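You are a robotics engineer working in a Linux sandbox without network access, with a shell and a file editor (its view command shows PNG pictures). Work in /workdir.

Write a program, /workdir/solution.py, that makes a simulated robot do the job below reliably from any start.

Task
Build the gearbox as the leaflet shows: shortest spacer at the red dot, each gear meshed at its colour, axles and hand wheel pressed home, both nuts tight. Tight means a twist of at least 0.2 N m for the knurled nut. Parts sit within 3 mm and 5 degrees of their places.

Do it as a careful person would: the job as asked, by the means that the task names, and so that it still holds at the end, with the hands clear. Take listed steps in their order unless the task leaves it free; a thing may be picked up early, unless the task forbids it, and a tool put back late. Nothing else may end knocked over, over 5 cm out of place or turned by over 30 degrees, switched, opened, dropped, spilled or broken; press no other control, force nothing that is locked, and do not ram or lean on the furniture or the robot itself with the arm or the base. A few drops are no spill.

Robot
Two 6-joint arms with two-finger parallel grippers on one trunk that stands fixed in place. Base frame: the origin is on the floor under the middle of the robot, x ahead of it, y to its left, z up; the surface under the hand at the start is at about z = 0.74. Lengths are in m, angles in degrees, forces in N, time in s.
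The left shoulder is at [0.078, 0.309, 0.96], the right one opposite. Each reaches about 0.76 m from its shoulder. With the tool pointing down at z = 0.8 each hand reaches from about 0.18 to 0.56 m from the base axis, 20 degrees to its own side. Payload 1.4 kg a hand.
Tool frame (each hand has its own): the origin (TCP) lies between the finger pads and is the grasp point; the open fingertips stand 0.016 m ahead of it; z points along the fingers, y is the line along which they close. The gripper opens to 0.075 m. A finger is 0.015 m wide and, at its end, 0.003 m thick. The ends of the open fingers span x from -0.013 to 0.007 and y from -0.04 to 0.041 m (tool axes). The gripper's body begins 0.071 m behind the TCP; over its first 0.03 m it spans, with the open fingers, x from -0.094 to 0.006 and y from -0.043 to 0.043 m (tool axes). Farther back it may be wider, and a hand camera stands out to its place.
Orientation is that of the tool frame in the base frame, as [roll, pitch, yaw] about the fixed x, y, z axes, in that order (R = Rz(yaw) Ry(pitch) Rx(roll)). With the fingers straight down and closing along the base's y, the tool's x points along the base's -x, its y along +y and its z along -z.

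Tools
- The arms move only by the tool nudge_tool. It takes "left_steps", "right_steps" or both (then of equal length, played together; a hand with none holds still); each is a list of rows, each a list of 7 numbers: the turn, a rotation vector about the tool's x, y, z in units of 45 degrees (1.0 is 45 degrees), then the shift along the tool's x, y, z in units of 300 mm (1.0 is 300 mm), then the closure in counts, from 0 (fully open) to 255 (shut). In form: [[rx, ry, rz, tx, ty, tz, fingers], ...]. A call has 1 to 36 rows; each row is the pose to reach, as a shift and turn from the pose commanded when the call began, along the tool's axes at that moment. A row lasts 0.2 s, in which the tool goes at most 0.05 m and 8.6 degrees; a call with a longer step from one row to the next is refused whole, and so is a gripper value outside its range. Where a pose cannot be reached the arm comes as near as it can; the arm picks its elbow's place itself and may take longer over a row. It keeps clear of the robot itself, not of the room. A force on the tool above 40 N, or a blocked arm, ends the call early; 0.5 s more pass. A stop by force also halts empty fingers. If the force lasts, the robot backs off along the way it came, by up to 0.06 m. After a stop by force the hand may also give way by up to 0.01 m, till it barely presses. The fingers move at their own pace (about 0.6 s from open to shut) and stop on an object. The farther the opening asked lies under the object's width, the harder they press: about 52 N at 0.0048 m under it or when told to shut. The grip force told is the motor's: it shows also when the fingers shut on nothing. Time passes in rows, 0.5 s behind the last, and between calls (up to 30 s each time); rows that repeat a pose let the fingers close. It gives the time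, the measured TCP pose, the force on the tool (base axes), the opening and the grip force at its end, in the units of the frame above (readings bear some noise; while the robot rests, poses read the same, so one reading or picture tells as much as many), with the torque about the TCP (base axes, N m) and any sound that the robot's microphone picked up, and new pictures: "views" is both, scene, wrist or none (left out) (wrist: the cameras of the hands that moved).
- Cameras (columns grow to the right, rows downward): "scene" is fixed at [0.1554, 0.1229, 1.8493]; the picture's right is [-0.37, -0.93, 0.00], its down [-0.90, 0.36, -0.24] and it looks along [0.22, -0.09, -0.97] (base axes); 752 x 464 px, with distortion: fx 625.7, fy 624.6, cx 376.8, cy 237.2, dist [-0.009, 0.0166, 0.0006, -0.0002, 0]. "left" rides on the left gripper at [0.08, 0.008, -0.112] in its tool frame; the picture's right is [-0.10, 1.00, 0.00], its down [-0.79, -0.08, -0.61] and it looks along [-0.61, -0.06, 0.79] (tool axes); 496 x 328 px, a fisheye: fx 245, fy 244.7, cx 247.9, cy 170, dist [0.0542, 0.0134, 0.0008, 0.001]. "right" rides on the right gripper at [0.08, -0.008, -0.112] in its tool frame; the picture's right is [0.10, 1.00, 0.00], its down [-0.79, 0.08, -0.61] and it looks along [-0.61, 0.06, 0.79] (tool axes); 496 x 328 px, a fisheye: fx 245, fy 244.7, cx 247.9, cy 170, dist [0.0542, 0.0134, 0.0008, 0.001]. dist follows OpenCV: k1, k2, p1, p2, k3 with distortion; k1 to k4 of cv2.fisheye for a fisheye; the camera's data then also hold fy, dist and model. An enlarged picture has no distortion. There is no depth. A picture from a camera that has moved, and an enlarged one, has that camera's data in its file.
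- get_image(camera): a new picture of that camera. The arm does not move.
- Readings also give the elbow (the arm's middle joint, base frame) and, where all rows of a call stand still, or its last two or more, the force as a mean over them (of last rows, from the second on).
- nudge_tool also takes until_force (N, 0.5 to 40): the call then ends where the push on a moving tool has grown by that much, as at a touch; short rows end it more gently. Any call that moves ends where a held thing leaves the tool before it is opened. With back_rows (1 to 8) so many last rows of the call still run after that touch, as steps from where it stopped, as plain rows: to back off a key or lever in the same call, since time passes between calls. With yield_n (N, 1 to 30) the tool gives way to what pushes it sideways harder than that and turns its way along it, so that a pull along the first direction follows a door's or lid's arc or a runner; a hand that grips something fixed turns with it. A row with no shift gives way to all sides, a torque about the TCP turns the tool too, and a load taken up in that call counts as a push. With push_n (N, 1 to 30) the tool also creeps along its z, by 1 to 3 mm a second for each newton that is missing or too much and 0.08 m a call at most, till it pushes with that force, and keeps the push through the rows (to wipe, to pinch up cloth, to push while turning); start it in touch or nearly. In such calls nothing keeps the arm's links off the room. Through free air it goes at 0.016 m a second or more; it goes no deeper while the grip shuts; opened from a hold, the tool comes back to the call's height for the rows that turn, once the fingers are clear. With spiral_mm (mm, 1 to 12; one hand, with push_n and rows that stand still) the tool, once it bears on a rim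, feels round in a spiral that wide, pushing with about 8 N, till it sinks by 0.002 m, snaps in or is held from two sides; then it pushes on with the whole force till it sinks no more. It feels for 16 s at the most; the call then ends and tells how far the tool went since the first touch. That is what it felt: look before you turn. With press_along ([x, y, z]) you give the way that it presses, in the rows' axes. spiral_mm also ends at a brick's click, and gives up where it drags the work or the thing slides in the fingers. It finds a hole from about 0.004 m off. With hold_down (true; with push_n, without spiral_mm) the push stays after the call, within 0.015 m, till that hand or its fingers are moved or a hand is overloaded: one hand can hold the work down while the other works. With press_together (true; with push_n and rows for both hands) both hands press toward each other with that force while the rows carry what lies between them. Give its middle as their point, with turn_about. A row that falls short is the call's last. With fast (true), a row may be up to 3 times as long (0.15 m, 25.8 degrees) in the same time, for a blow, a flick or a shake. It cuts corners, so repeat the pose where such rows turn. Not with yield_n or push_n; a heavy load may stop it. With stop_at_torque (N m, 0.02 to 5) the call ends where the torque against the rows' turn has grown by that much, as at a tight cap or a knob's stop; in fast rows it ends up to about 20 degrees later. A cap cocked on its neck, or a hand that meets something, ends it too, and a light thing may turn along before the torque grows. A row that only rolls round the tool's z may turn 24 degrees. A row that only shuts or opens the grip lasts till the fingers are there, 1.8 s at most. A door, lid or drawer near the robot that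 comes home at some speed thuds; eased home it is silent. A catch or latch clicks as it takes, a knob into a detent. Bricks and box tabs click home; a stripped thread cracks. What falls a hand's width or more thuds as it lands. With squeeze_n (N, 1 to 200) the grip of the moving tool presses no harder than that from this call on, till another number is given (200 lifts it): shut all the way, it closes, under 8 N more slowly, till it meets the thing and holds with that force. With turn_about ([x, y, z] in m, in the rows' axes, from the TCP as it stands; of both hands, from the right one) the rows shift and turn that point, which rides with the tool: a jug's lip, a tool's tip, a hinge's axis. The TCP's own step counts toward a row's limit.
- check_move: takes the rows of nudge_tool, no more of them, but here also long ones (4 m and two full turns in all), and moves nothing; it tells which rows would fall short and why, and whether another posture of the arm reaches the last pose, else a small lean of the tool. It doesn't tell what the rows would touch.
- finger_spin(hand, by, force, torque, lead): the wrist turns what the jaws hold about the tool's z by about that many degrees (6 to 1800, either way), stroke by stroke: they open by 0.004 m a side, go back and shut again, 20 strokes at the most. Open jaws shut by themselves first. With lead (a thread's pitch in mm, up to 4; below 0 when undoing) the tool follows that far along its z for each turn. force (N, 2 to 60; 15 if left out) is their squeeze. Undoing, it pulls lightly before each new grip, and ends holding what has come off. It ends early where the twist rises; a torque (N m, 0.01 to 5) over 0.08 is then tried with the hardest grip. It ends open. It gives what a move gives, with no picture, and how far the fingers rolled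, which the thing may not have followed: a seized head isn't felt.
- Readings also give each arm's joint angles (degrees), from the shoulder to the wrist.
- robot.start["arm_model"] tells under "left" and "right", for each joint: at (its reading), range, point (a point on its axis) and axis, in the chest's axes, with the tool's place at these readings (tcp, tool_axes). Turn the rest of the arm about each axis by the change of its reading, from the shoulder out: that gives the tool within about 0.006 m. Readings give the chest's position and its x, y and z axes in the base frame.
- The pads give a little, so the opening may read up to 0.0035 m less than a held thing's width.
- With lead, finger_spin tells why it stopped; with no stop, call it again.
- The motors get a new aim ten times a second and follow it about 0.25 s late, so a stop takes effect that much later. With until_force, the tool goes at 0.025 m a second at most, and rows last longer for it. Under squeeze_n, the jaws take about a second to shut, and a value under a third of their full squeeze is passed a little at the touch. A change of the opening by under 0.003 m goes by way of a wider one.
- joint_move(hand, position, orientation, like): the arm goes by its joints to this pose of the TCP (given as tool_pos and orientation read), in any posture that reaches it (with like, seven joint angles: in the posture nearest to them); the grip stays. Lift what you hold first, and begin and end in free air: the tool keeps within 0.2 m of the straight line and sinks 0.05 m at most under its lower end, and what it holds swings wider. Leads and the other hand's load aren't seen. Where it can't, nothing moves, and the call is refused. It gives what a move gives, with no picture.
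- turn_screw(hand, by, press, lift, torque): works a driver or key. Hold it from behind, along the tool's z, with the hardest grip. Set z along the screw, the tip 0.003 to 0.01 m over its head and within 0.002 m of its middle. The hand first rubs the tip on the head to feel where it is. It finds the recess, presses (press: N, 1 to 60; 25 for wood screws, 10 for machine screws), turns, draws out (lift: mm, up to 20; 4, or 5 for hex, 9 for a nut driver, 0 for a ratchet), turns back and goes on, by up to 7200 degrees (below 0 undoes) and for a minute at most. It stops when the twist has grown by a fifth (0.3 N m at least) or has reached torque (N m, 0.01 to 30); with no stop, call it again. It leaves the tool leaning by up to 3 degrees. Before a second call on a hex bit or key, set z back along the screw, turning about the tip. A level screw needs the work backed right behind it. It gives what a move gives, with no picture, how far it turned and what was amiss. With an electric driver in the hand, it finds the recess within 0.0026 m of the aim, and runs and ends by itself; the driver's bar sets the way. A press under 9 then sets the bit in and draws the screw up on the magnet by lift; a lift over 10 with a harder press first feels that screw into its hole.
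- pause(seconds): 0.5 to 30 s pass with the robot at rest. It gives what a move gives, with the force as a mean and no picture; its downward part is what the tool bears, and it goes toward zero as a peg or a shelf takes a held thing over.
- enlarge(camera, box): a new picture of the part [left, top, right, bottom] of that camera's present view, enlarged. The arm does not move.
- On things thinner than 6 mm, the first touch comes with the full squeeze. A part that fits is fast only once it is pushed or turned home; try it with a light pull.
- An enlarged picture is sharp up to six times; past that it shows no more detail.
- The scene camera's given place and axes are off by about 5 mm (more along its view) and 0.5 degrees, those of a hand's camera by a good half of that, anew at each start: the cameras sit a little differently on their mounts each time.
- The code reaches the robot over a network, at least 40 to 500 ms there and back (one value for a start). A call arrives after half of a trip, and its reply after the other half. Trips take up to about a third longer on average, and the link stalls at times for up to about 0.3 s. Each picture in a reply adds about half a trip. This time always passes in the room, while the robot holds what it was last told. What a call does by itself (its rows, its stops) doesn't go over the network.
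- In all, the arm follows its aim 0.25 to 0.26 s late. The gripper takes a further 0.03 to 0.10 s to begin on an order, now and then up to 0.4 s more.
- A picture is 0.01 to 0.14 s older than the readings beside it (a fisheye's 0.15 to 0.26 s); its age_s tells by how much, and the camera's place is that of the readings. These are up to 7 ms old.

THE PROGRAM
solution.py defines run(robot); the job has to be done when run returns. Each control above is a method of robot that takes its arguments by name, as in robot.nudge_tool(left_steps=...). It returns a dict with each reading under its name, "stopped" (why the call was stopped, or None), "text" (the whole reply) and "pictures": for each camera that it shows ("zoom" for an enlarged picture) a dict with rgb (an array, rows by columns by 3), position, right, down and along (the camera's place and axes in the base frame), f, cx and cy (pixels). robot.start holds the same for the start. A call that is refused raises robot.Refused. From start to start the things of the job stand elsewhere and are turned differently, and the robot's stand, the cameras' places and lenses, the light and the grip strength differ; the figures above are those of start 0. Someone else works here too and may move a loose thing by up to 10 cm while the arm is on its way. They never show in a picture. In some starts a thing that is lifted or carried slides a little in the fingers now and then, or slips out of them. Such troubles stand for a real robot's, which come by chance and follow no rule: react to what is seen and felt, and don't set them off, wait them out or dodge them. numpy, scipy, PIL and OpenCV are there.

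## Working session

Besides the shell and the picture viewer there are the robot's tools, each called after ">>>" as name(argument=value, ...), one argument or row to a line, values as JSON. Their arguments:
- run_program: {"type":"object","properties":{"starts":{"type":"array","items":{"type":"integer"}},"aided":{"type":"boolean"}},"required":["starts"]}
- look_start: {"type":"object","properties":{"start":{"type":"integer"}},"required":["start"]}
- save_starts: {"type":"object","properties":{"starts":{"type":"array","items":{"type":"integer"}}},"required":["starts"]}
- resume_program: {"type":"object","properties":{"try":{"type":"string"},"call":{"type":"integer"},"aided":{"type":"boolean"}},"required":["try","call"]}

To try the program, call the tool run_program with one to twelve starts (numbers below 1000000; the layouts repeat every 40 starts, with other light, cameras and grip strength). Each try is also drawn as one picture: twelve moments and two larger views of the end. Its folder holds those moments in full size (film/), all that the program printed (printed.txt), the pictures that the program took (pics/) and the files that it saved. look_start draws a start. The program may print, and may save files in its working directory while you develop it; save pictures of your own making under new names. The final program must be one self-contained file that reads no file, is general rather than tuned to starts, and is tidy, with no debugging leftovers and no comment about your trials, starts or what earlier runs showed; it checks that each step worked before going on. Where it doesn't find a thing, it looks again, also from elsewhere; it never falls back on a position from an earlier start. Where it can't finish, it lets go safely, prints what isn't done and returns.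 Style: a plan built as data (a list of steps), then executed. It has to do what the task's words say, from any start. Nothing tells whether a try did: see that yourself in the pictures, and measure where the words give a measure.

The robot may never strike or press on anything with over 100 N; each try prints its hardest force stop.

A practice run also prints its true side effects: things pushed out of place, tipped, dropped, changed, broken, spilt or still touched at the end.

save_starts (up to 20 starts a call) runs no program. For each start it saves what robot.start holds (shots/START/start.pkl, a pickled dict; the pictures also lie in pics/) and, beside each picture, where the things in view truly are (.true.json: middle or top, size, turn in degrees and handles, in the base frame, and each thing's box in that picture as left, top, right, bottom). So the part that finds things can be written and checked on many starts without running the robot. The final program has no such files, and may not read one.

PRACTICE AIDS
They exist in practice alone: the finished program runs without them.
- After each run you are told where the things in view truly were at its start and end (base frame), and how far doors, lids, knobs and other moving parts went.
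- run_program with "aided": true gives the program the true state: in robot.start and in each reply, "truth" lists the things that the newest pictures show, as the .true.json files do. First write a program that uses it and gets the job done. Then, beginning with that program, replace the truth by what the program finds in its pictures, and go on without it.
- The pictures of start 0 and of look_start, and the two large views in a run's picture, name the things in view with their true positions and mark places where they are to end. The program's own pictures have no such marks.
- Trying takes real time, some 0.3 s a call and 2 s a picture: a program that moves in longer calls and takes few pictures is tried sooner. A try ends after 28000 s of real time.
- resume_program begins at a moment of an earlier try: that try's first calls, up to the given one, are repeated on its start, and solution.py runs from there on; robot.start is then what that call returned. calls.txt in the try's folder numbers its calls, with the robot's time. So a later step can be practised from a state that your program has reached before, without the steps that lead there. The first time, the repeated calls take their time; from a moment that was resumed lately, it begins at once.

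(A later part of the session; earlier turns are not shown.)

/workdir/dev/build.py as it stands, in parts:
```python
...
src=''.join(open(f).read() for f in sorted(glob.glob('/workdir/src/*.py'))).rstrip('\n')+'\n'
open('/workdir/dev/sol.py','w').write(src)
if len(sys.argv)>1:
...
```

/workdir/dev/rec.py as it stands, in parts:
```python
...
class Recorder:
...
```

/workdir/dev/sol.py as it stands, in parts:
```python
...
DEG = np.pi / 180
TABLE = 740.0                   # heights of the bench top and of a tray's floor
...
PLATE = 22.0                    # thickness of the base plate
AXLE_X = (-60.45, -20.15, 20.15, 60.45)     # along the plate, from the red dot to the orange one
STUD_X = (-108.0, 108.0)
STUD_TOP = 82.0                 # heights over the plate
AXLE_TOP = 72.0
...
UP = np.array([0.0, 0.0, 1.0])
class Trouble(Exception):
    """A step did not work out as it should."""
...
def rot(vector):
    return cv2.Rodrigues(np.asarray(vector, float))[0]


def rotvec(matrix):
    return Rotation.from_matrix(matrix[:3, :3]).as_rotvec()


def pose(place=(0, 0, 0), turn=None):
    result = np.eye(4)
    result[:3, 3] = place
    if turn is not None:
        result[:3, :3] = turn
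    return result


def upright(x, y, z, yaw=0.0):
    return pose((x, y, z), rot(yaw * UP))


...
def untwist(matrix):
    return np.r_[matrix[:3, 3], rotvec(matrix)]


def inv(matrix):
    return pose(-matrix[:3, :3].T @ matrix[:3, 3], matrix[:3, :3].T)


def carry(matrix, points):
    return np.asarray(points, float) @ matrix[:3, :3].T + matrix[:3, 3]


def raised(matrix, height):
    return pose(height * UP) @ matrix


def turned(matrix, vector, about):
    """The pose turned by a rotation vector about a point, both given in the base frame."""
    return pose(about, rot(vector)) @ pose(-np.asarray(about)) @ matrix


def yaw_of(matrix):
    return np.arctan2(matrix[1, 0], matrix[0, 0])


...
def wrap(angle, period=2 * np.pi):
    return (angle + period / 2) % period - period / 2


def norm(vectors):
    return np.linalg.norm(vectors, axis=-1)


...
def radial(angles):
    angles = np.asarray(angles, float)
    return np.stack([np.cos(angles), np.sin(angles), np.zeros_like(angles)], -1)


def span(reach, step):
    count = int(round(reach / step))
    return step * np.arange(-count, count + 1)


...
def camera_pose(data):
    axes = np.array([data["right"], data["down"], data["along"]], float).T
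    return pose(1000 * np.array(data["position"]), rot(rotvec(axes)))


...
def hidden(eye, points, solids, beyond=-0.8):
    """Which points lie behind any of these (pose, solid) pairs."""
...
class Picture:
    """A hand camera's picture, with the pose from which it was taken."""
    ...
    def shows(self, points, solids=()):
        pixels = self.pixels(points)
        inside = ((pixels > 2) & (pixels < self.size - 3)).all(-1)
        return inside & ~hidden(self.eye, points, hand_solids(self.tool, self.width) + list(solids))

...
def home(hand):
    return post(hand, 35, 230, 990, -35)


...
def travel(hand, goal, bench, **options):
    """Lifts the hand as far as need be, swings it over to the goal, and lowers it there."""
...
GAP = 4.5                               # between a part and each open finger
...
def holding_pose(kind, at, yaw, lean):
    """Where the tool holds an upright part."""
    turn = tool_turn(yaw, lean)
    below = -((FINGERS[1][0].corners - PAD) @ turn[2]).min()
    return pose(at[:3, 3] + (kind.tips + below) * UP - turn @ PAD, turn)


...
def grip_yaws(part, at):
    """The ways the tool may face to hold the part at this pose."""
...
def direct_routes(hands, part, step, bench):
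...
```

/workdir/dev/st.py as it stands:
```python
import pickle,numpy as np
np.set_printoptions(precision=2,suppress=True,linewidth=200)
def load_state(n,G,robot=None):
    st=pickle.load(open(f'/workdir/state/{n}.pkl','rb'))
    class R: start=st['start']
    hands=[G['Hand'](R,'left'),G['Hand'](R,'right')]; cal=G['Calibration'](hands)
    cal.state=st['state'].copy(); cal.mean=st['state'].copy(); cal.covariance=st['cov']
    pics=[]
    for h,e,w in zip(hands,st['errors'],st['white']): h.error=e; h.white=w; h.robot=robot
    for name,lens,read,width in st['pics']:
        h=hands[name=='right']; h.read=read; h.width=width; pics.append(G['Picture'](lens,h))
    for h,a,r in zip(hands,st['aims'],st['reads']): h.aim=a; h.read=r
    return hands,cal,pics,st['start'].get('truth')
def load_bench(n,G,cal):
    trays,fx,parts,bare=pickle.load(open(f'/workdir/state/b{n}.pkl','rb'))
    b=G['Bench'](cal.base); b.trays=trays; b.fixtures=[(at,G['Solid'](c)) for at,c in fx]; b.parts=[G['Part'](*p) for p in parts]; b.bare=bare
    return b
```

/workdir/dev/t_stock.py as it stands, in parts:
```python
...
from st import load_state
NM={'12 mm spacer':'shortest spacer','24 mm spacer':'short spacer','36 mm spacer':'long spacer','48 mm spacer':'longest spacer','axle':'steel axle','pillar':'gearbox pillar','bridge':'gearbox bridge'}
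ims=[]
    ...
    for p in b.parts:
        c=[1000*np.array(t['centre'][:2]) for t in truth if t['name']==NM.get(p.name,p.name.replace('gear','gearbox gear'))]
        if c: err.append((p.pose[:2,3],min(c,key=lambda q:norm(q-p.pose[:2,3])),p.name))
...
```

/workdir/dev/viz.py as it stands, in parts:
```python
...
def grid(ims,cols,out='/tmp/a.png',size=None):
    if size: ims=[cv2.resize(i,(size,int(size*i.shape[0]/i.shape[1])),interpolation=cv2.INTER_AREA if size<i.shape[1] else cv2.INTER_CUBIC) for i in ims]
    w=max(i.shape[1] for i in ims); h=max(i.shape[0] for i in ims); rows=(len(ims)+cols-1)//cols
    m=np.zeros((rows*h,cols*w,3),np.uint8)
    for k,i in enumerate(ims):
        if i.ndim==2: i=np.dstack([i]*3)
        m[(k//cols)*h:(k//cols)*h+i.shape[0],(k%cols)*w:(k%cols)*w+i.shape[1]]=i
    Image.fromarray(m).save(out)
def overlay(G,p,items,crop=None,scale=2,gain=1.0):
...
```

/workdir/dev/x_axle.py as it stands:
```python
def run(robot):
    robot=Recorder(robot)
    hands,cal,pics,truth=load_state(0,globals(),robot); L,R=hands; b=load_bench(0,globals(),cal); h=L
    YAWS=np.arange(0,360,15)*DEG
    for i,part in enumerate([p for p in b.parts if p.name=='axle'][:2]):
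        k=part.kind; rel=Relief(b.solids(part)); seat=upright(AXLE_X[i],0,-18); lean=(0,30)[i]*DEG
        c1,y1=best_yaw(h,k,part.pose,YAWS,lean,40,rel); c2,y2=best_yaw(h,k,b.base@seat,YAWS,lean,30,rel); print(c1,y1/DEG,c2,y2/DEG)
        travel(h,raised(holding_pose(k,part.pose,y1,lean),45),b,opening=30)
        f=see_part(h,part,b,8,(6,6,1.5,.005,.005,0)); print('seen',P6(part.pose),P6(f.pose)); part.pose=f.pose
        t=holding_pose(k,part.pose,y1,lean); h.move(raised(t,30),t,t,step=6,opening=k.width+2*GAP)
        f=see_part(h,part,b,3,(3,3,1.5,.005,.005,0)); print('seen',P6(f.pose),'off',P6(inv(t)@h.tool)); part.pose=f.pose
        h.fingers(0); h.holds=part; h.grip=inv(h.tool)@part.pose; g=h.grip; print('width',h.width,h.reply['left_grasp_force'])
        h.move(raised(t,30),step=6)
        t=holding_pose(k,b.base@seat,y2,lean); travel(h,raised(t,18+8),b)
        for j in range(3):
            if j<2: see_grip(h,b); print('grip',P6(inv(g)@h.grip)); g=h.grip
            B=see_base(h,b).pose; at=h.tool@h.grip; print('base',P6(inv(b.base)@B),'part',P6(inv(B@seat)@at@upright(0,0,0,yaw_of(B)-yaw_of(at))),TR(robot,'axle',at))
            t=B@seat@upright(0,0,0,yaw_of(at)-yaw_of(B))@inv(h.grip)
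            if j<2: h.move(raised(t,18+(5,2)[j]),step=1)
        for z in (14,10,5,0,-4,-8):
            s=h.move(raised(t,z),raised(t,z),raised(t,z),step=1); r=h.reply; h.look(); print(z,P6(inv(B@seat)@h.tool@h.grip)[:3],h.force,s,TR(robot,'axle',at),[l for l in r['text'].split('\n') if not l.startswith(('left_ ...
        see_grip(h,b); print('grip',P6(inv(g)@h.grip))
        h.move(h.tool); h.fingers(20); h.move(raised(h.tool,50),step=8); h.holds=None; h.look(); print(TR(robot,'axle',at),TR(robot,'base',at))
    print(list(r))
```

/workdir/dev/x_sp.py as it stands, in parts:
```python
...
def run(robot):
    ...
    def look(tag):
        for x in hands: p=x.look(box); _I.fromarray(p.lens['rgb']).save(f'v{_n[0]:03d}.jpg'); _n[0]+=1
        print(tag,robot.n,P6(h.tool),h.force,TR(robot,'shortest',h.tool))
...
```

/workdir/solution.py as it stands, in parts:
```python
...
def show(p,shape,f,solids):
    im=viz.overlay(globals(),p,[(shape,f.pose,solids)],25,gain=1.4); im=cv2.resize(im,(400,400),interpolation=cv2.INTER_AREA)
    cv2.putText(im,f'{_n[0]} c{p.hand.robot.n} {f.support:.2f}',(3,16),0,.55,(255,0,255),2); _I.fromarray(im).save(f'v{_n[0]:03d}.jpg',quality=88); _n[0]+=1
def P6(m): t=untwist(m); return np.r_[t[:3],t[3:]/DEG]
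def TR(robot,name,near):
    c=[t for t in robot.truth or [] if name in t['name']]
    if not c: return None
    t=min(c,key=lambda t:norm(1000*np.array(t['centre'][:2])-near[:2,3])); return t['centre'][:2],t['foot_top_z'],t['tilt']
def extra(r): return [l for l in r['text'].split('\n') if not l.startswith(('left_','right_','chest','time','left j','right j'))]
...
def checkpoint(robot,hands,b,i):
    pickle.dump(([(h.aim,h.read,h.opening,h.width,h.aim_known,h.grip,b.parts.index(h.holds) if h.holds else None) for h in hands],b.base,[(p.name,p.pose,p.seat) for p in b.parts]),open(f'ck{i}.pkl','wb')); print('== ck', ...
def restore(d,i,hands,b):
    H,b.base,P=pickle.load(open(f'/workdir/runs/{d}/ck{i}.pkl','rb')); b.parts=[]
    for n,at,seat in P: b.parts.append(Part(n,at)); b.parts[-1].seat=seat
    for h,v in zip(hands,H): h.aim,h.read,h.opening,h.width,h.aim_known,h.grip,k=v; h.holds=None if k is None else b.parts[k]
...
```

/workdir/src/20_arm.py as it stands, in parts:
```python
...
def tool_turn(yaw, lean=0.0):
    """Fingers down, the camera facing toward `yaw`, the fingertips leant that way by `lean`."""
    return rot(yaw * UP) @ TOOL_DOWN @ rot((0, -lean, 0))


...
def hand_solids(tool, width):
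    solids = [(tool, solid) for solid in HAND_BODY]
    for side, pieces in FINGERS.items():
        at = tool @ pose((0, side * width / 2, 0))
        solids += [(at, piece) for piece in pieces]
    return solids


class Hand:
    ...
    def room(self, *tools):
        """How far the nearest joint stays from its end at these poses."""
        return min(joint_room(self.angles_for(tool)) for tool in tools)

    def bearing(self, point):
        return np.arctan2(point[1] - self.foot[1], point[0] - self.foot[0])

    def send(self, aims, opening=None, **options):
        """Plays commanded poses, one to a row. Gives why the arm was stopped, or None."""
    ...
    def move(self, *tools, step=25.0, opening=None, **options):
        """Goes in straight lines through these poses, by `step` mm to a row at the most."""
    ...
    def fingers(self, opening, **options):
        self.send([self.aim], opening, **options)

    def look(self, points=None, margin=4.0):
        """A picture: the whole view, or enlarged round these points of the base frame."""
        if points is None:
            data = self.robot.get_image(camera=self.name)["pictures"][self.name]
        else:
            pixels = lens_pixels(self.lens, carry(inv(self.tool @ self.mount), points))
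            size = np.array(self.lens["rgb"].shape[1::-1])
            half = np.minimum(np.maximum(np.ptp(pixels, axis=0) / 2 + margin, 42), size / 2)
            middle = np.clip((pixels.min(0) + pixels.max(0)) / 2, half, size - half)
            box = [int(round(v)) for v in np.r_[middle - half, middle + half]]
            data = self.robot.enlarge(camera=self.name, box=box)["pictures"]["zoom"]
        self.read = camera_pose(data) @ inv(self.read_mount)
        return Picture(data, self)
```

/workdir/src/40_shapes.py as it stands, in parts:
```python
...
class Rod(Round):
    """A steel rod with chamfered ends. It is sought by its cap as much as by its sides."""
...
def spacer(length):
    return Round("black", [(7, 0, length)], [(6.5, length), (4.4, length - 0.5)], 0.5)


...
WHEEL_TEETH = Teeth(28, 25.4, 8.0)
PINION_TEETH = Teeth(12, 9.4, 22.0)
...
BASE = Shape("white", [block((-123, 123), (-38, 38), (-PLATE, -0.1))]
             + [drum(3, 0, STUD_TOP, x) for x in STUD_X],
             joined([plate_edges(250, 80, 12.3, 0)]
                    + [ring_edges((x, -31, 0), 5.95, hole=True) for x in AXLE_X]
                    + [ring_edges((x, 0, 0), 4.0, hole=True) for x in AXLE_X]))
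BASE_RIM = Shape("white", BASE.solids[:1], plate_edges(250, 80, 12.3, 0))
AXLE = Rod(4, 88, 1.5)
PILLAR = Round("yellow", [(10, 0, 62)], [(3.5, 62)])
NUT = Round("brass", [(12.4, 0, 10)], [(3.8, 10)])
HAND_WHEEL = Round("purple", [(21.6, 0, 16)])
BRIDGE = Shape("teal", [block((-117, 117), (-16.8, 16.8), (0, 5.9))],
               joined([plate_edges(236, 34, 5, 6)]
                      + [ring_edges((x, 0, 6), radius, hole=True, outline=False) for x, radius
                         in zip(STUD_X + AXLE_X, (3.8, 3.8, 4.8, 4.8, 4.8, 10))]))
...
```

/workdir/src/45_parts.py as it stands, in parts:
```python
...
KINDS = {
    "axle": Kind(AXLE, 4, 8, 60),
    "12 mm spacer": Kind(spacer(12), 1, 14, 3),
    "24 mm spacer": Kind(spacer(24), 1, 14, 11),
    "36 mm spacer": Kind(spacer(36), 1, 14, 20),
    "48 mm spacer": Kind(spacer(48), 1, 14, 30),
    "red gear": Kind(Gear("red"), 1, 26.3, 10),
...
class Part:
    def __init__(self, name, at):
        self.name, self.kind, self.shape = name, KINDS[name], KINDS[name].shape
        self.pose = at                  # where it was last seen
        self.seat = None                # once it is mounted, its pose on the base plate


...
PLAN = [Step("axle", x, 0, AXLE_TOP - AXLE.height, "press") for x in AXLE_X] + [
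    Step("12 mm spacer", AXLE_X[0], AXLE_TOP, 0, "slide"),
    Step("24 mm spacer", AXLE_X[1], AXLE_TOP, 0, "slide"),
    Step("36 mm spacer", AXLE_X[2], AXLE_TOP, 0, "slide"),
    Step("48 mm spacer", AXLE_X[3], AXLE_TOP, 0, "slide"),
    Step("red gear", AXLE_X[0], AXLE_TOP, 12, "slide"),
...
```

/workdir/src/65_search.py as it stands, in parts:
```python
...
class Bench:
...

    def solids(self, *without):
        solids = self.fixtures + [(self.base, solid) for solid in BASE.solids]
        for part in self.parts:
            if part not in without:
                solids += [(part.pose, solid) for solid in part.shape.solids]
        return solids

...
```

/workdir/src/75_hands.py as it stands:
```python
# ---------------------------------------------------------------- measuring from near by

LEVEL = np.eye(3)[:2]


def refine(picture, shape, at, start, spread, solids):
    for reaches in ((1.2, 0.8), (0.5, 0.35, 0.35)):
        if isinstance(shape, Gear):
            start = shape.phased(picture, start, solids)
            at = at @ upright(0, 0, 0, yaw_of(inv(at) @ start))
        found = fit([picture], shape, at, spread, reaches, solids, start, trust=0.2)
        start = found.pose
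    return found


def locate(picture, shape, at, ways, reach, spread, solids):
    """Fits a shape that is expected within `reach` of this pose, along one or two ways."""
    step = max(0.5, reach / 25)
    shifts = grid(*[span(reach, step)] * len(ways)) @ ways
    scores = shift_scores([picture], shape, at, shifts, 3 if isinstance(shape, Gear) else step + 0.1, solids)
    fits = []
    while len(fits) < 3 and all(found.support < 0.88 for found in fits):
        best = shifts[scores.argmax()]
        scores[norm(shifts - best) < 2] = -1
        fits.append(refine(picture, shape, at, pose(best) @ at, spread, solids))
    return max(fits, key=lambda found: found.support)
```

View /tmp/a.png

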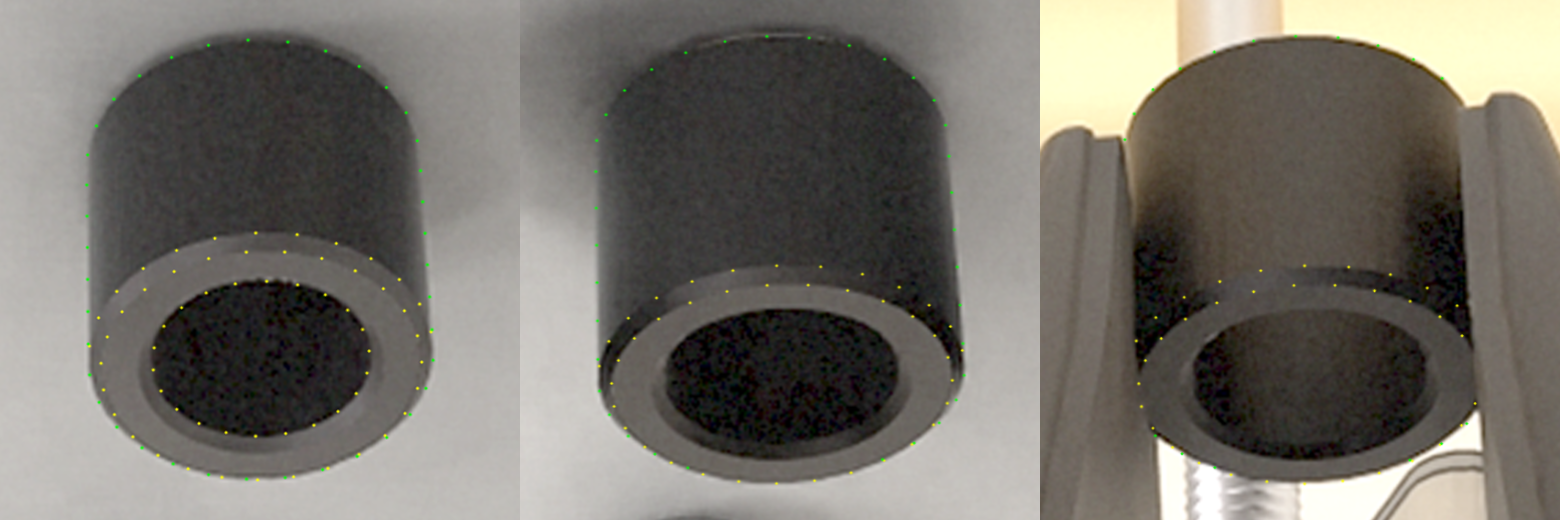

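```bash
cd /workdir; python3 - <<'E'
p='src/40_shapes.py'; s=open(p).read()
s=s.replace('[(6.5, length), (4.4, length - 0.5)], 0.5)','[(6.5, length), (4.9, length)], 0.5)')
s=s.replace('AXLE = Rod(4, 88, 1.5)\n','AXLE = Rod(4, 88, 1.5)\nSTUD = Rod(3, STUD_TOP, 1.0)\n')
open(p,'w').write(s)
p='src/65_search.py'; s=open(p).read()
s=s.replace('''    def solids(self, *without):
        solids = self.fixtures + [(self.base, solid) for solid in BASE.solids]
''','''    def move_base(self, to):
        self.base = to
        for part in self.parts:
            if part.seat is not None:
                part.pose = to @ part.seat

    def mounted(self, step):
        return next(part for part in self.parts if part.name == step.part and part.seat is not None
                    and abs(part.seat[0, 3] - step.x) < 5)

    def solids(self, *without):
        solids = self.fixtures + [(self.base, solid) for solid in BASE.solids if solid not in without]
''')
open(p,'w').write(s)
p='src/20_arm.py'; s=open(p).read()
s=s.replace('''        self.read = camera_pose(data) @ inv(self.read_mount)
        return Picture(data, self)
''','''        self.read = camera_pose(data) @ inv(self.read_mount)
        if self.holds:
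            self.holds.pose = self.tool @ self.grip
        return Picture(data, self)
''')
open(p,'w').write(s)
E
cat >> src/75_hands.py <<'E'
def see_base(hand, bench):
    picture = hand.look(carry(bench.base, grid(span(128, 16), span(43, 21.5), (0,))))
    level = upright(*bench.base[:2, 3], TABLE + PLATE, yaw_of(bench.base))
    found = fit([picture], BASE, level, (5, 5, 2, 0.3 * DEG, 0.3 * DEG, 3 * DEG),
                (4, 2.5, 1.5, 0.8, 0.5), bench.solids(*BASE.solids))
    if found.support < 0.5:
        raise Trouble("the base plate is not where it was")
    bench.move_base(found.pose)


def see_loose(hand, part, bench, reach):
    """Finds a part that stands on the bench within `reach` of where it was seen last."""
    picture = hand.look(carry(part.pose, part.shape.corners), 6 + 1.5 * reach)
    at = upright(*part.pose[:2, 3], part.floor, yaw_of(part.pose))
    spread = (reach, reach, 1, 0.004, 0.004, 0.1 * (part.shape is BRIDGE))
    found = locate(picture, part.shape, at, LEVEL, reach, spread, bench.solids(part))
    if found.support < 0.4:
        raise Trouble(f"the {part.name} is not where it was")
    part.pose = found.pose


def see_grip(hand, bench):
    """Finds how the part sits in the fingers."""
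    part = hand.holds
    picture = hand.look(carry(hand.tool @ hand.grip, part.shape.corners), 10)
    across = np.linalg.svd((part.pose[:3, 3] - picture.eye)[None])[2][1:]
    spread = (1.5, 1.5, 1.5, 0.007, 0.007, 0.02 * (part.shape is BRIDGE))
    found = locate(picture, part.shape, part.pose, across, 4, spread, bench.solids(part))
    if found.support < 0.4:
        raise Trouble(f"the {part.name} has slid in the fingers")
    hand.grip, part.pose = inv(picture.tool) @ found.pose, found.pose


def see_rod_top(hand, shape, at, solids):
    """How far the top of an axle or stud lies from where the base plate's pose puts it."""
    top = shape.height * UP
    picture = hand.look(carry(at, [top]))
    found = locate(picture, shape, at, LEVEL, 3, (1.5, 1.5, 0.1, 0.01, 0.01, 0), solids)
    return (carry(found.pose, top) - carry(at, top)) * (1, 1, 0) * (found.support > 0.6)


def see_seated(hand, part, step, bench):
    """Finds how high over its seat a mounted part stands, and how it is turned."""
    see_base(hand, bench)
    picture = hand.look(carry(part.pose, part.shape.corners), 20)
    found = locate(picture, part.shape, part.pose, UP[None], 14, (0.4, 0.4, 9, 0.01, 0.01, 0),
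                   bench.solids(part))
    part.pose, part.seat = found.pose, inv(bench.base) @ found.pose
    return part.seat[2, 3] - step.level if found.support > 0.4 else np.inf


E
cat > src/80_mount.py <<'E'
# ---------------------------------------------------------------- picking and mounting

def check_width(hand):
    if abs(hand.width + 1.3 - hand.holds.kind.width) > 3:
        raise Trouble(f"the {hand.holds.name} is not in the fingers")


def pick(route, bench):
    hand, part, kind = route.hand, route.part, route.part.kind

    def hold():
        yaws = grip_yaws(part, part.pose)
        return holding_pose(kind, part.pose, yaws[np.abs(wrap(yaws - route.pick_yaw)).argmin()], route.lean)

    over = part.shape.height - kind.tips
    travel(hand, raised(hold(), over + 20), bench, opening=kind.width + 20)
    see_loose(hand, part, bench, 14)
    hand.move(raised(hold(), over + 5), hold(), step=4, opening=kind.width + 2 * GAP)
    for _ in range(3):
        see_loose(hand, part, bench, 4)
        miss = hold()[:3, 3] - hand.tool[:3, 3]
        if norm(miss) < 2.2:
            break
        hand.send([pose(0.7 * miss) @ hand.aim])
    hand.fingers(0)
    hand.holds, hand.grip = part, inv(hand.tool) @ part.pose
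    hand.grip[1, 3] = 0
    check_width(hand)
    hand.move(raised(hold(), 30), step=6)
    check_width(hand)


class Mounting:
    """Brings the part in a hand to its seat."""

    def __init__(self, route, step, bench):
        self.route, self.step, self.bench = route, step, bench
        self.hand, self.part = route.hand, route.part
        self.entry = step.entry - step.level    # heights are counted from the seat
        self.lag = np.zeros(3)                  # how far a sinking tool trails its command sideways
        self.lean = np.zeros(3)                 # how far the rod's top stands off its place

    @property
    def seat(self):
        """The pose that the part is to end in, turned as the hand will bring it."""
        step, base = self.step, self.bench.base
        yaw = yaw_of(tool_turn(self.route.place_yaw, self.route.lean) @ self.hand.grip[:3, :3]) - yaw_of(base)
        if self.part.shape is BRIDGE:
            yaw = 0
        elif step.action == "mesh":
            driver = self.bench.mounted(PLAN[PLAN.index(step) - 1])
            meshed = -(PINION_TEETH.count * yaw_of(driver.seat) + np.pi) / WHEEL_TEETH.count
            yaw += wrap(meshed - yaw, 2 * np.pi / WHEEL_TEETH.count)
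        return pose(self.lean) @ base @ upright(step.x, 0, step.level, yaw)

    @property
    def offset(self):
        """Where the part's foot is: beside the seat's axis, and above the seat."""
        seat = self.seat
        way = (self.hand.tool @ self.hand.grip)[:3, 3] - seat[:3, 3]
        return way - way[2] * (seat[:3, 2] - UP)

    def tool_at(self, height, turn=0.0):
        return pose(-self.lag) @ self.seat @ upright(0, 0, height, turn) @ inv(self.hand.grip)

    def go(self, *heights, step=2.0):
        self.hand.move(*map(self.tool_at, heights), step=step)
        check_width(self.hand)

    def rod(self):
        """The axle or stud that the part goes onto: its shape, its pose, and all other solids."""
        step, bench = self.step, self.bench
        if step.entry == AXLE_TOP:
            axle = bench.mounted(PLAN[AXLE_X.index(step.x)])
            return AXLE, bench.base @ upright(step.x, 0, AXLE_TOP - AXLE.height), bench.solids(axle)
        if step.x in STUD_X:
            return STUD, bench.base @ upright(step.x, 0, 0), bench.solids(*BASE.solids)
        return None

    def approach(self):
        """Carries the part over its seat, by way of a place from which the rod's top shows."""
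        hand, bench, step = self.hand, self.bench, self.step
        height = (STUD_TOP + 14 if step.entry else 14) - step.level
        top = carry(bench.base, 6 * radial(np.arange(6)) + (step.x, 0, step.entry))
        tool = self.tool_at(height)
        for side in (0, 10, -10, 20, -20, 30, -30, 40, -40):
            aside = tool @ pose((0, side, 0))
            load = [(aside @ hand.grip, solid) for solid in self.part.shape.solids]
            if not self.rod() or hand.room(aside) > DEG and not hidden(
                    (aside @ hand.mount)[:3, 3], top, load + hand_solids(aside, hand.width)).any():
                break
        travel(hand, aside, bench)
        check_width(hand)
        see_grip(hand, bench)
        see_base(hand, bench)
        if self.rod():
            self.lean = see_rod_top(hand, *self.rod())
        self.go(height, step=8)

    def enter(self):
        """Sets the part onto its rod or into its hole; where it strands, it lifts and aims anew."""
        for _ in range(10):
            self.approach()
            self.go(self.entry + 3)
            self.lag += 0.7 * self.offset * (1, 1, 0)
            self.go(self.entry - 8)
            if self.offset[2] < self.entry - 4 or self.step.action == "screw":
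                return
            self.go(self.entry + 10, step=4)
        raise Trouble(f"the {self.part.name} does not go on")

    def sink(self, to):
        while self.offset[2] > to + 3:
            height = max(self.offset[2] - 16, to - 1)
            self.go(height, step=3)
            if self.offset[2] > height + 5:
                return False
        return True

    def press(self):
        hand = self.hand
        hand.heard = []
        for beyond in range(8, 27, 3):
            self.go(-beyond)
            if hand.heard or hand.force[2] > 28:
                break

    def let_go(self):
        hand, part = self.hand, self.part
        height, clear = self.offset[2], STUD_TOP - self.step.level - part.kind.tips
        self.go(height, step=5)
        away = self.tool_at(max(clear, height + part.shape.height - part.kind.tips) + 12)
        part.seat = inv(self.bench.base) @ pose(-self.lean) @ self.seat
        hand.fingers(part.kind.width + 5)
        hand.holds = None
        hand.move(away, step=8)

    def run(self):
        self.enter()
        if self.step.action == "press":
            self.press()
        else:
            self.sink(self.route.drop)
        self.let_go()
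        return see_seated(self.hand, self.part, self.step, self.bench)


E
python3 - <<'E'
p='/workdir/src/45_parts.py'; s=open(p).read()
s=s.replace('''        self.seat = None ''','''        self.floor = at[2, 3]           # the height of what it stands on
        self.seat = None ''')
open(p,'w').write(s)
E
cat > dev/dbg.py <<'E'
import sys; sys.path.insert(0,'/workdir/dev')
import viz, builtins, traceback
from PIL import Image as _I
_n=[0]; _log=open('log.txt','w')
def print(*a): builtins.print(*a,file=_log,flush=True)
def SN(shape): return next((k for k,v in KINDS.items() if v.shape is shape),None) or next((k for k,v in globals().items() if v is shape),'?')
def show(p,shape,f,solids):
    im=viz.overlay(globals(),p,[(shape,f.pose,solids)],25,gain=1.4); im=cv2.resize(im,(500,500),interpolation=cv2.INTER_AREA)
    cv2.putText(im,f'{_n[0]} c{p.hand.robot.n} {f.support:.2f}',(3,22),0,.8,(255,0,255),2); _I.fromarray(im).save(f'v{_n[0]:03d}.jpg',quality=88); _n[0]+=1
def P6(m): t=untwist(m); return np.r_[t[:3],t[3:]/DEG]
def F(v): return '['+' '.join('%.1f'%x for x in np.ravel(v))+']'
_loc=open('locate.pkl','wb'); _locate=locate
def locate(p,shape,at,ways,reach,spread,solids):
    f=_locate(p,shape,at,ways,reach,spread,solids); who=sys._getframe(1).f_code.co_name
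    near=[(a,s.corners) for a,s in solids if norm(a[:2,3]-at[:2,3])<200]
    pickle.dump((_n[0],who,p.hand.robot.n,p.hand.name,p.hand.error,p.hand.white,p.read,p.width,SN(shape),at,ways,reach,spread,near,f.pose,f.support),_loc); _loc.flush()
    print(f'   v{_n[0]} {who} {SN(shape)} {f.support:.2f}',F(f.pose[:3,3]-at[:3,3]),F(rotvec(f.pose@inv(at))/DEG)); show(p,shape,f,solids); return f
_fit=fit
def fit(pictures,shape,at,spread,reaches,solids=(),*a,**k):
    f=_fit(pictures,shape,at,spread,reaches,solids,*a,**k)
    if sys._getframe(1).f_code.co_name=='see_base':
        print(f'   v{_n[0]} base {f.support:.2f}',F(f.pose[:3,3]-at[:3,3]),F(rotvec(f.pose@inv(at))/DEG)); show(pictures[0],shape,f,solids)
    return f
def TR(robot,name,near):
    c=[t for t in robot.truth or [] if name in t['name']]
    if not c: return None
    t=min(c,key=lambda t:norm(1000*np.array(t['centre'][:2])-near[:2,3])); return 'T'+str([round(1000*v) for v in t['centre'][:2]+t['foot_top_z']]+[t['tilt'],t['yaw']])
def extra(r): return [l for l in r['text'].split('\n') if not l.startswith(('left_','right_','chest','time','left j','right j'))]
NM={'12 mm spacer':'shortest spacer','24 mm spacer':'short spacer','36 mm spacer':'long spacer','48 mm spacer':'longest spacer'}
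def TP(robot,part): return TR(robot,NM.get(part.name,part.name.replace(' gear',' gearbox gear')),part.pose)
_go=Mounting.go
def go(s,*h,**k):
    try: _go(s,*h,**k)
    finally: print(f'  c{s.hand.robot.n} go',F(h),'off',F(rot(-s.hand.bearing(s.seat[:3,3])*UP)@s.offset),'F',F(s.hand.force),s.hand.reply['stopped'] or '',*extra(s.hand.reply))
Mounting.go=go
def checkpoint(robot,hands,b,i):
    pickle.dump(([(h.aim,h.read,h.opening,h.width,h.aim_known,h.grip,b.parts.index(h.holds) if h.holds else None) for h in hands],b.base,[(p.name,p.pose,p.seat,p.floor) for p in b.parts],robot.n),open(f'ck{i}.pkl','wb')); print('== ck',i,'call',robot.n)
def restore(d,i,hands,b):
    H,b.base,P,hands[0].robot.n=pickle.load(open(f'/workdir/runs/{d}/ck{i}.pkl','rb')); b.parts=[]
    for n,at,seat,fl in P: b.parts.append(Part(n,at)); b.parts[-1].seat=seat; b.parts[-1].floor=fl
    for h,v in zip(hands,H): h.aim,h.read,h.opening,h.width,h.aim_known,h.grip,k=v; h.holds=None if k is None else b.parts[k]
E
cat > dev/x_all.py <<'E'
FROM=None
def dev_pick(robot,hands,b,step):
    r=min((r for p in b.parts if p.name==step.part and p.seat is None for r in direct_routes(hands,p,step,b)),key=lambda r:r.cost)
    print(step.part,r.hand.name,'cost %.1f lean %.0f yaws %.0f %.0f drop %d'%(r.cost,r.lean/DEG,r.pick_yaw/DEG,r.place_yaw/DEG,r.drop))
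    for o in hands:
        if o is not r.hand and norm(o.tool[:3,3]-home(o)[:3,3])>20: travel(o,home(o),b)
    pick(r,b); print(' width',r.hand.width); return r
def run(robot):
  robot=Recorder(robot); robot.n=97
  hands,cal,pics,truth=load_state(0,globals(),robot); b=load_bench(0,globals(),cal)
  for p in b.parts:
    if p.name=='bridge' and np.sin(yaw_of(p.pose))>0: p.pose=p.pose@upright(0,0,0,np.pi)
  if FROM: restore(*FROM,hands,b)
  try:
    for i in range(FROM[1] if FROM else 0,15):
        step=PLAN[i]; r=dev_pick(robot,hands,b,step)
        print(' RESULT %.1f'%Mounting(r,step,b).run(),TP(robot,r.part)); checkpoint(robot,hands,b,i+1)
  except Exception: print(traceback.format_exc())
E
python3 dev/build.py rec.py st.py dbg.py x_all.py
```

```text
(no output)
```

>>> resume_program(
  try="008_start0",
  call=97,
  aided=true,
)

```text
start 0: the program ran to its end; ended at 698 s after 351 calls; force stops 0; side effects: none; picture: runs/019_start0/film.png
truly, at the start (base frame, m): gearbox base middle [0.424, 0.061, 0.792], turned 174.0 degrees; shortest spacer middle [0.383, 0.295, 0.75], turned 178.0 degrees; red gearbox gear middle [0.346, -0.237, 0.755], turned -90.0 degrees; short spacer middle [0.314, 0.5, 0.752], turned 44.0 degrees; blue gearbox gear middle [0.377, -0.406, 0.751], turned 102.0 degrees; long spacer middle [0.41, 0.215, 0.762], turned -141.0 degrees; green gearbox gear middle [0.346, -0.157, 0.755], turned -90.0 degrees; longest spacer middle [0.454, 0.383, 0.768], turned 7.0 degrees; orange gearbox gear middle [0.421, -0.232, 0.761], turned -90.0 degrees; gearbox pillar middle [0.62, -0.204, 0.771], turned 31.0 degrees; gearbox pillar middle [0.565, -0.028, 0.771], turned -160.0 degrees; gearbox bridge middle [0.329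, 0.322, 0.759], turned -92.0 degrees; steel axle middle [0.487, 0.396, 0.788], turned -92.0 degrees; steel axle middle [0.485, 0.342, 0.788], turned -92.0 degrees; steel axle middle [0.483, 0.287, 0.788], turned -92.0 degrees; steel axle middle [0.481, 0.232, 0.788], turned -92.0 degrees
truly, at the end (base frame, m): gearbox base middle [0.424, 0.061, 0.792], turned 174.0 degrees; red gearbox gear middle [0.485, 0.055, 0.785], turned -102.0 degrees; short spacer middle [0.444, 0.059, 0.774], turned 74.0 degrees; blue gearbox gear middle [0.444, 0.059, 0.797], turned 124.0 degrees; long spacer middle [0.404, 0.064, 0.78], turned 109.0 degrees; green gearbox gear middle [0.404, 0.064, 0.809], turned -38.0 degrees; longest spacer middle [0.364, 0.068, 0.786], turned -63.0 degrees; orange gearbox gear middle [0.364, 0.069, 0.827], turned -46.0 degrees; gearbox pillar middle [0.317, 0.073, 0.793], turned 8.0 degrees; gearbox pillar middle [0.532, 0.05, 0.793], turned -150.0 degrees; gearbox bridge middle [0.502, 0.159, 0.776], turned -138.0 degrees; steel axle middle [0.444, 0.059, 0.79], turned -132.0 degrees; steel axle middle [0.364, 0.068, 0.79], turned -133.0 degrees; steel axle middle [0.404, 0.064, 0.79], turned -132.0 degrees; steel axle middle [0.484, 0.055, 0.791], turned -112.0 degrees; knurled nut middle [0.462, -0.152, 0.75], turned 46.0 degrees
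```

```bash
cd /workdir; wc runs/019_start0/log.txt; grep -v "^   v\|^  c" runs/019_start0/log.txt | cut -c1-150
```

```text
  292  2866 14970 runs/019_start0/log.txt
axle left cost 0.0 lean 20 yaws 350 330 drop 0
 width 6.8
 RESULT -0.4 T[484, 55, 747, 835, 0, -112.0]
== ck 1 call 115
axle left cost 0.0 lean 20 yaws 10 330 drop 0
 width 6.8
 RESULT -1.5 T[444, 59, 746, 834, 0, -132.0]
== ck 2 call 135
axle left cost 0.0 lean 20 yaws 0 320 drop 0
 width 6.6
 RESULT 0.0 T[404, 63, 746, 834, 0, -132.0]
== ck 3 call 155
axle left cost 0.0 lean 20 yaws 0 320 drop 0
 width 6.6
 RESULT -1.1 T[364, 68, 746, 834, 0, -133.0]
== ck 4 call 175
12 mm spacer left cost 3.3 lean 20 yaws 0 350 drop 0
 width 12.7
 RESULT 0.2 T[484, 55, 762, 774, 0, 168.0]
== ck 5 call 200
24 mm spacer left cost 3.1 lean 0 yaws 40 70 drop 0
 width 12.7
 RESULT 0.3 T[444, 59, 762, 786, 0, 74.0]
== ck 6 call 223
36 mm spacer left cost 2.9 lean 0 yaws 350 240 drop 0
 width 12.9
 RESULT 0.4 T[404, 63, 762, 798, 0, 109.0]
== ck 7 call 246
48 mm spacer left cost 2.7 lean 5 yaws 10 300 drop 0
 width 12.9
 RESULT -1.1 T[364, 68, 762, 810, 0, -63.0]
== ck 8 call 269
red gear right cost 1.4 lean 25 yaws 15 0 drop 0
 width 25.6
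 RESULT -0.5 T[485, 55, 774, 796, 0, -103.0]
== ck 9 call 292
blue gear right cost 1.1 lean 20 yaws 345 20 drop 0
 width 25.5
 RESULT -0.1 T[444, 59, 786, 808, 0, 124.0]
== ck 10 call 315
green gear right cost 0.8 lean 10 yaws 15 60 drop 0
 width 25.5
 RESULT 0.5 T[404, 64, 798, 820, 1, -38.0]
== ck 11 call 335
orange gear right cost 1.2 lean 10 yaws 10 50 drop 0
 width 16.6
 RESULT 0.2 T[364, 69, 810, 844, 0, -46.0]
== ck 12 call 357
pillar right cost 2.2 lean 35 yaws 30 40 drop 0
 width 18.700000000000003
 RESULT -0.0 T[532, 50, 762, 824, 0, -150.0]
== ck 13 call 396
pillar right cost 2.3 lean 35 yaws 40 20 drop 0
 width 18.700000000000003
 RESULT -0.3 T[317, 73, 762, 824, 0, 8.0]
== ck 14 call 427
bridge left cost 0.7 lean 5 yaws -92 353 drop 0
 width 33.0
 RESULT inf T[502, 159, 740, 813, 16, -138.0]
== ck 15 call 448
```

```bash
cd /workdir; cp -r src /tmp/src019; sed -n '1,19p;/== ck 8/,/== ck 10/p;/== ck 12/,$p' runs/019_start0/log.txt | cut -c1-150; grep rod_top runs/019_start0/log.txt
```

```text
axle left cost 0.0 lean 20 yaws 350 330 drop 0
   v0 see_loose axle 0.95 [6.7 -3.2 -0.4] [0.1 -0.0 0.0]
   v1 see_loose axle 0.92 [0.0 0.0 -0.3] [-0.0 -0.0 0.0]
 width 6.8
   v2 see_grip axle 0.95 [-0.3 0.3 0.1] [-0.1 0.3 -0.0]
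   v3 base 1.00 [0.5 -0.1 0.4] [-0.0 0.2 0.1]
  c107 go [30.0] off [0.7 0.3 31.2] F [0.7 -0.5 -0.3] 
  c108 go [19.0] off [-2.3 -1.0 21.0] F [-0.4 0.9 1.0] 
  c109 go [8.0] off [-0.2 0.2 10.6] F [-1.0 -1.1 3.2] 
  c110 go [-8.0] off [-0.3 0.4 -0.7] F [-2.8 1.7 10.4]  heard: snap
  c111 go [-0.7] off [0.2 0.4 0.2] F [-4.3 2.8 2.5] 
   v4 base 0.94 [0.6 -1.0 2.1] [-0.2 0.1 -0.1]
   v5 see_seated axle 0.99 [0.1 -0.1 -0.4] [-0.2 0.2 -0.0]
 RESULT -0.4 T[484, 55, 747, 835, 0, -112.0]
== ck 1 call 115
axle left cost 0.0 lean 20 yaws 10 330 drop 0
   v6 see_loose axle 0.95 [6.7 1.2 0.0] [0.0 -0.0 0.0]
   v7 see_loose axle 0.88 [-0.4 0.7 -0.2] [-0.0 -0.0 0.0]
   v8 see_loose axle 0.92 [0.4 -0.5 0.0] [-0.0 -0.0 0.0]
== ck 8 call 269
red gear right cost 1.4 lean 25 yaws 15 0 drop 0
   v56 see_loose red gear 0.97 [1.4 0.7 0.2] [-0.1 -0.0 -32.0]
   v57 see_loose red gear 0.91 [0.5 0.2 -0.0] [-0.2 -0.0 -26.5]
 width 25.6
   v58 see_grip red gear 0.96 [-0.3 -0.1 0.3] [-0.3 0.1 -63.2]
   v59 base 0.98 [-1.0 0.6 -0.3] [0.0 0.0 0.0]
   v60 see_rod_top axle 0.98 [1.4 0.7 0.0] [-0.4 0.3 0.0]
  c281 go [84.0] off [0.3 1.5 85.4] F [-4.1 -4.8 -1.7] 
  c282 go [63.0] off [-0.3 1.3 61.8] F [3.1 2.9 0.9] 
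  c283 go [52.0] off [-1.2 0.2 50.9] F [-1.0 -1.6 -1.2] 
  c284 go [34.9] off [-1.1 -0.4 34.9] F [0.8 1.4 1.2] 
  c285 go [18.9] off [-1.7 0.8 19.8] F [0.2 -0.3 1.0] 
  c286 go [3.8] off [-1.6 -0.3 4.8] F [-3.1 -4.0 -0.3] 
  c287 go [-1.0] off [-1.4 -0.9 0.3] F [0.3 0.4 1.1] 
  c288 go [0.3] off [-1.4 -0.5 0.5] F [3.3 2.8 1.7] 
   v61 base 0.85 [1.0 -0.5 1.3] [-0.0 0.0 -0.1]
   v62 see_seated red gear 0.91 [0.5 0.8 -0.5] [-0.1 -0.0 -26.3]
 RESULT -0.5 T[485, 55, 774, 796, 0, -103.0]
== ck 9 call 292
blue gear right cost 1.1 lean 20 yaws 345 20 drop 0
   v63 see_loose blue gear 0.92 [0.7 -0.0 2.0] [-0.2 -0.0 44.0]
   v64 see_loose blue gear 0.91 [-0.1 -0.6 1.4] [-0.1 -0.0 0.2]
 width 25.5
   v65 see_grip blue gear 0.94 [-0.3 -0.2 0.2] [-0.0 -0.1 0.5]
   v66 base 0.99 [-0.8 0.4 -0.4] [-0.1 0.1 0.1]
   v67 see_rod_top axle 0.95 [-0.3 0.2 0.0] [-0.4 -0.1 0.0]
  c305 go [72.0] off [-2.2 -1.2 69.5] F [4.6 4.6 1.1] 
  c306 go [51.0] off [-1.1 -0.3 50.0] F [4.1 2.0 0.3] 
  c307 go [40.0] off [0.3 -0.3 42.0] F [0.2 -0.3 0.3] 
  c308 go [26.0] off [0.1 -0.5 28.6] F [-0.2 0.0 0.5] 
  c309 go [12.6] off [-0.3 -0.2 14.3] F [0.8 0.0 0.9] 
  c310 go [-1.0] off [0.2 -0.5 0.2] F [2.7 2.5 4.3] 
  c311 go [0.2] off [0.3 -0.8 0.3] F [2.4 2.7 3.2] 
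   v68 base 0.68 [-0.5 0.6 1.0] [0.1 0.2 0.2]
   v69 see_seated blue gear 0.96 [0.1 0.4 -0.1] [-0.1 -0.2 -0.3]
 RESULT -0.1 T[444, 59, 786, 808, 0, 124.0]
== ck 10 call 315
== ck 12 call 357
pillar right cost 2.2 lean 35 yaws 30 40 drop 0
   v85 see_loose pillar 0.93 [1.1 -1.4 -3.0] [0.0 -0.0 0.0]
   v86 see_loose pillar 0.59 [0.6 0.6 -0.9] [-0.1 -0.0 0.0]
 width 18.700000000000003
   v87 see_grip pillar 0.70 [0.5 0.6 0.9] [0.2 -0.2 0.0]
   v88 base 1.00 [-0.6 -0.2 -0.9] [-0.1 0.1 0.1]
   v89 see_rod_top STUD 0.77 [0.1 0.7 0.0] [-0.1 0.1 0.0]
  c368 go [96.0] off [1.3 -1.8 95.7] F [-3.8 -3.3 -1.5] 
  c369 go [85.0] off [-1.2 -0.5 85.1] F [1.5 0.8 0.7] 
  c370 go [74.0] off [5.0 0.4 81.5] F [-2.4 -1.7 6.6] 
  c371 go [92.0] off [2.3 0.0 91.8] F [-4.2 -2.7 -1.3] 
   v90 see_grip pillar 0.68 [-0.1 -0.1 0.1] [0.1 -0.0 -0.0]
   v91 base 0.96 [-0.6 1.3 0.2] [0.0 0.0 0.1]
   v92 see_rod_top STUD 0.69 [0.0 0.6 0.0] [-0.1 0.1 0.0]
  c376 go [96.0] off [0.6 0.3 94.9] F [-3.4 -1.4 -1.4] 
  c377 go [85.0] off [0.8 1.5 86.6] F [-1.5 -0.7 0.6] 
  c378 go [74.0] off [5.1 -0.8 80.7] F [1.6 1.4 8.8] 
  c379 go [92.0] off [1.8 0.0 92.8] F [-2.2 -2.0 -1.3] 
   v93 see_grip pillar 0.72 [0.1 0.0 -0.1] [-0.0 -0.1 0.0]
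   v94 base 1.00 [0.7 -1.0 0.3] [-0.0 0.0 -0.1]
   v95 see_rod_top STUD 0.79 [0.0 0.6 -0.0] [-0.1 0.0 0.0]
  c384 go [96.0] off [-0.4 0.9 93.1] F [0.3 -0.3 0.0] 
  c385 go [85.0] off [-1.6 0.2 83.7] F [5.5 3.7 0.1] 
  c386 go [74.0] off [0.1 -0.2 75.7] F [-0.4 0.3 1.1] 
  c387 go [59.7] off [-0.0 -0.3 60.4] F [0.3 0.6 0.9] 
  c388 go [44.4] off [0.2 0.1 45.6] F [-2.0 -0.5 0.8] 
  c389 go [29.6] off [-0.1 -0.3 29.7] F [-3.4 -2.9 0.2] 
  c390 go [13.7] off [0.0 -0.2 15.4] F [0.3 0.2 1.2] 
  c391 go [-0.6] off [0.2 -1.2 -0.3] F [-4.9 -2.4 0.5] 
  c392 go [-0.3] off [0.4 -1.1 -0.1] F [-4.3 -2.3 0.3] 
   v96 base 0.83 [0.7 -0.1 0.9] [0.0 -0.0 -0.1]
   v97 see_seated pillar 0.78 [0.2 0.6 -0.0] [0.1 0.0 0.0]
 RESULT -0.0 T[532, 50, 762, 824, 0, -150.0]
== ck 13 call 396
pillar right cost 2.3 lean 35 yaws 40 20 drop 0
   v98 see_loose pillar 0.90 [0.7 2.2 -2.0] [0.0 -0.1 0.0]
   v99 see_loose pillar 0.62 [0.4 0.9 -0.2] [-0.0 -0.0 0.0]
 width 18.700000000000003
   v100 see_grip pillar 0.70 [-0.9 -0.2 -0.5] [-0.1 0.2 -0.0]
   v101 base 0.98 [-0.6 -0.5 0.7] [0.0 -0.1 0.0]
   v102 see_rod_top STUD 0.71 [-0.2 0.1 -0.0] [-0.0 -0.0 -0.0]
  c407 go [96.0] off [-3.0 1.7 93.7] F [-1.1 -1.1 -0.6] 
  c408 go [85.0] off [-0.0 1.3 86.4] F [-0.8 0.3 0.9] 
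  c409 go [74.0] off [4.3 -0.7 79.9] F [-2.8 -0.3 11.8] 
  c410 go [92.0] off [0.4 -1.1 89.2] F [-0.3 -0.5 -1.4] 
   v103 see_grip pillar 0.73 [-0.1 0.0 0.0] [-0.0 0.2 -0.0]
   v104 base 1.00 [-0.0 0.6 0.3] [0.1 -0.0 0.1]
   v105 see_rod_top STUD 0.77 [0.1 -0.0 -0.0] [-0.1 -0.0 -0.0]
  c415 go [96.0] off [0.4 -0.4 95.6] F [-1.6 -1.9 -1.7] 
  c416 go [85.0] off [-0.7 -0.7 87.3] F [-0.1 -0.1 1.0] 
  c417 go [74.0] off [-0.2 -0.7 75.3] F [0.2 -1.2 1.2] 
  c418 go [59.3] off [-0.1 -0.6 60.1] F [0.5 1.3 1.3] 
  c419 go [44.1] off [0.1 -1.4 44.6] F [0.6 -0.8 1.4] 
  c420 go [28.6] off [0.6 -0.1 29.0] F [0.0 -0.1 1.9] 
  c421 go [13.0] off [0.2 -0.1 14.8] F [-0.1 0.8 0.5] 
  c422 go [-1.0] off [0.3 -0.9 0.7] F [1.5 1.3 0.4] 
  c423 go [0.7] off [-0.0 -0.9 0.5] F [-0.2 -1.1 -0.6] 
   v106 base 0.80 [0.2 -0.4 0.5] [0.0 -0.0 -0.1]
   v107 see_seated pillar 0.90 [0.6 0.2 -0.3] [0.1 -0.3 -0.0]
 RESULT -0.3 T[317, 73, 762, 824, 0, 8.0]
== ck 14 call 427
bridge left cost 0.7 lean 5 yaws -92 353 drop 0
   v108 see_loose bridge 0.88 [1.8 -1.4 -0.2] [0.1 -0.0 -0.6]
   v109 see_loose bridge 1.00 [0.3 -0.1 -0.1] [0.1 0.0 -0.0]
 width 33.0
   v110 see_grip bridge 0.99 [-0.1 -0.1 -0.2] [0.1 -0.1 -0.1]
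   v111 base 0.99 [-0.4 -0.9 -0.1] [0.1 0.1 -0.1]
  c439 go [34.0] off [-98.6 122.6 30.7] F [-2.2 0.7 -1.3] 
  c440 go [23.0] off [-101.2 121.5 20.5] F [-0.1 -0.1 -0.3] 
  c442 go [12.0] off [8.8 125.2 7.5] F [-3.6 1.8 -0.9] 
  c443 go [-1.0] off [6.9 124.5 -4.8] F [-0.1 -0.1 0.4] 
  c444 go [-4.8] off [7.5 124.7 -8.5] F [0.2 0.5 1.0] 
   v112 base 0.69 [0.5 -0.3 1.1] [0.1 0.1 0.1]
   v113 see_seated bridge 0.28 [0.0 0.0 -5.0] [0.0 0.3 0.0]
 RESULT inf T[502, 159, 740, 813, 16, -138.0]
== ck 15 call 448
   v32 see_rod_top axle 0.95 [1.7 -0.5 0.0] [-0.2 0.2 0.0]
   v39 see_rod_top axle 0.95 [-0.0 0.2 0.0] [-0.3 0.1 0.0]
   v46 see_rod_top axle 0.83 [-0.0 -0.3 -0.0] [0.1 0.3 0.0]
   v53 see_rod_top axle 0.92 [0.2 -0.2 -0.0] [-0.2 -0.1 0.0]
   v60 see_rod_top axle 0.98 [1.4 0.7 0.0] [-0.4 0.3 0.0]
   v67 see_rod_top axle 0.95 [-0.3 0.2 0.0] [-0.4 -0.1 0.0]
   v74 see_rod_top axle 0.95 [-0.1 0.1 0.0] [0.0 0.1 0.0]
   v82 see_rod_top axle 0.99 [-0.0 0.2 -0.0] [-0.2 -0.1 0.0]
   v89 see_rod_top STUD 0.77 [0.1 0.7 0.0] [-0.1 0.1 0.0]
   v92 see_rod_top STUD 0.69 [0.0 0.6 0.0] [-0.1 0.1 0.0]
   v95 see_rod_top STUD 0.79 [0.0 0.6 -0.0] [-0.1 0.0 0.0]
   v102 see_rod_top STUD 0.71 [-0.2 0.1 -0.0] [-0.0 -0.0 -0.0]
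   v105 see_rod_top STUD 0.77 [0.1 -0.0 -0.0] [-0.1 -0.0 -0.0]
```

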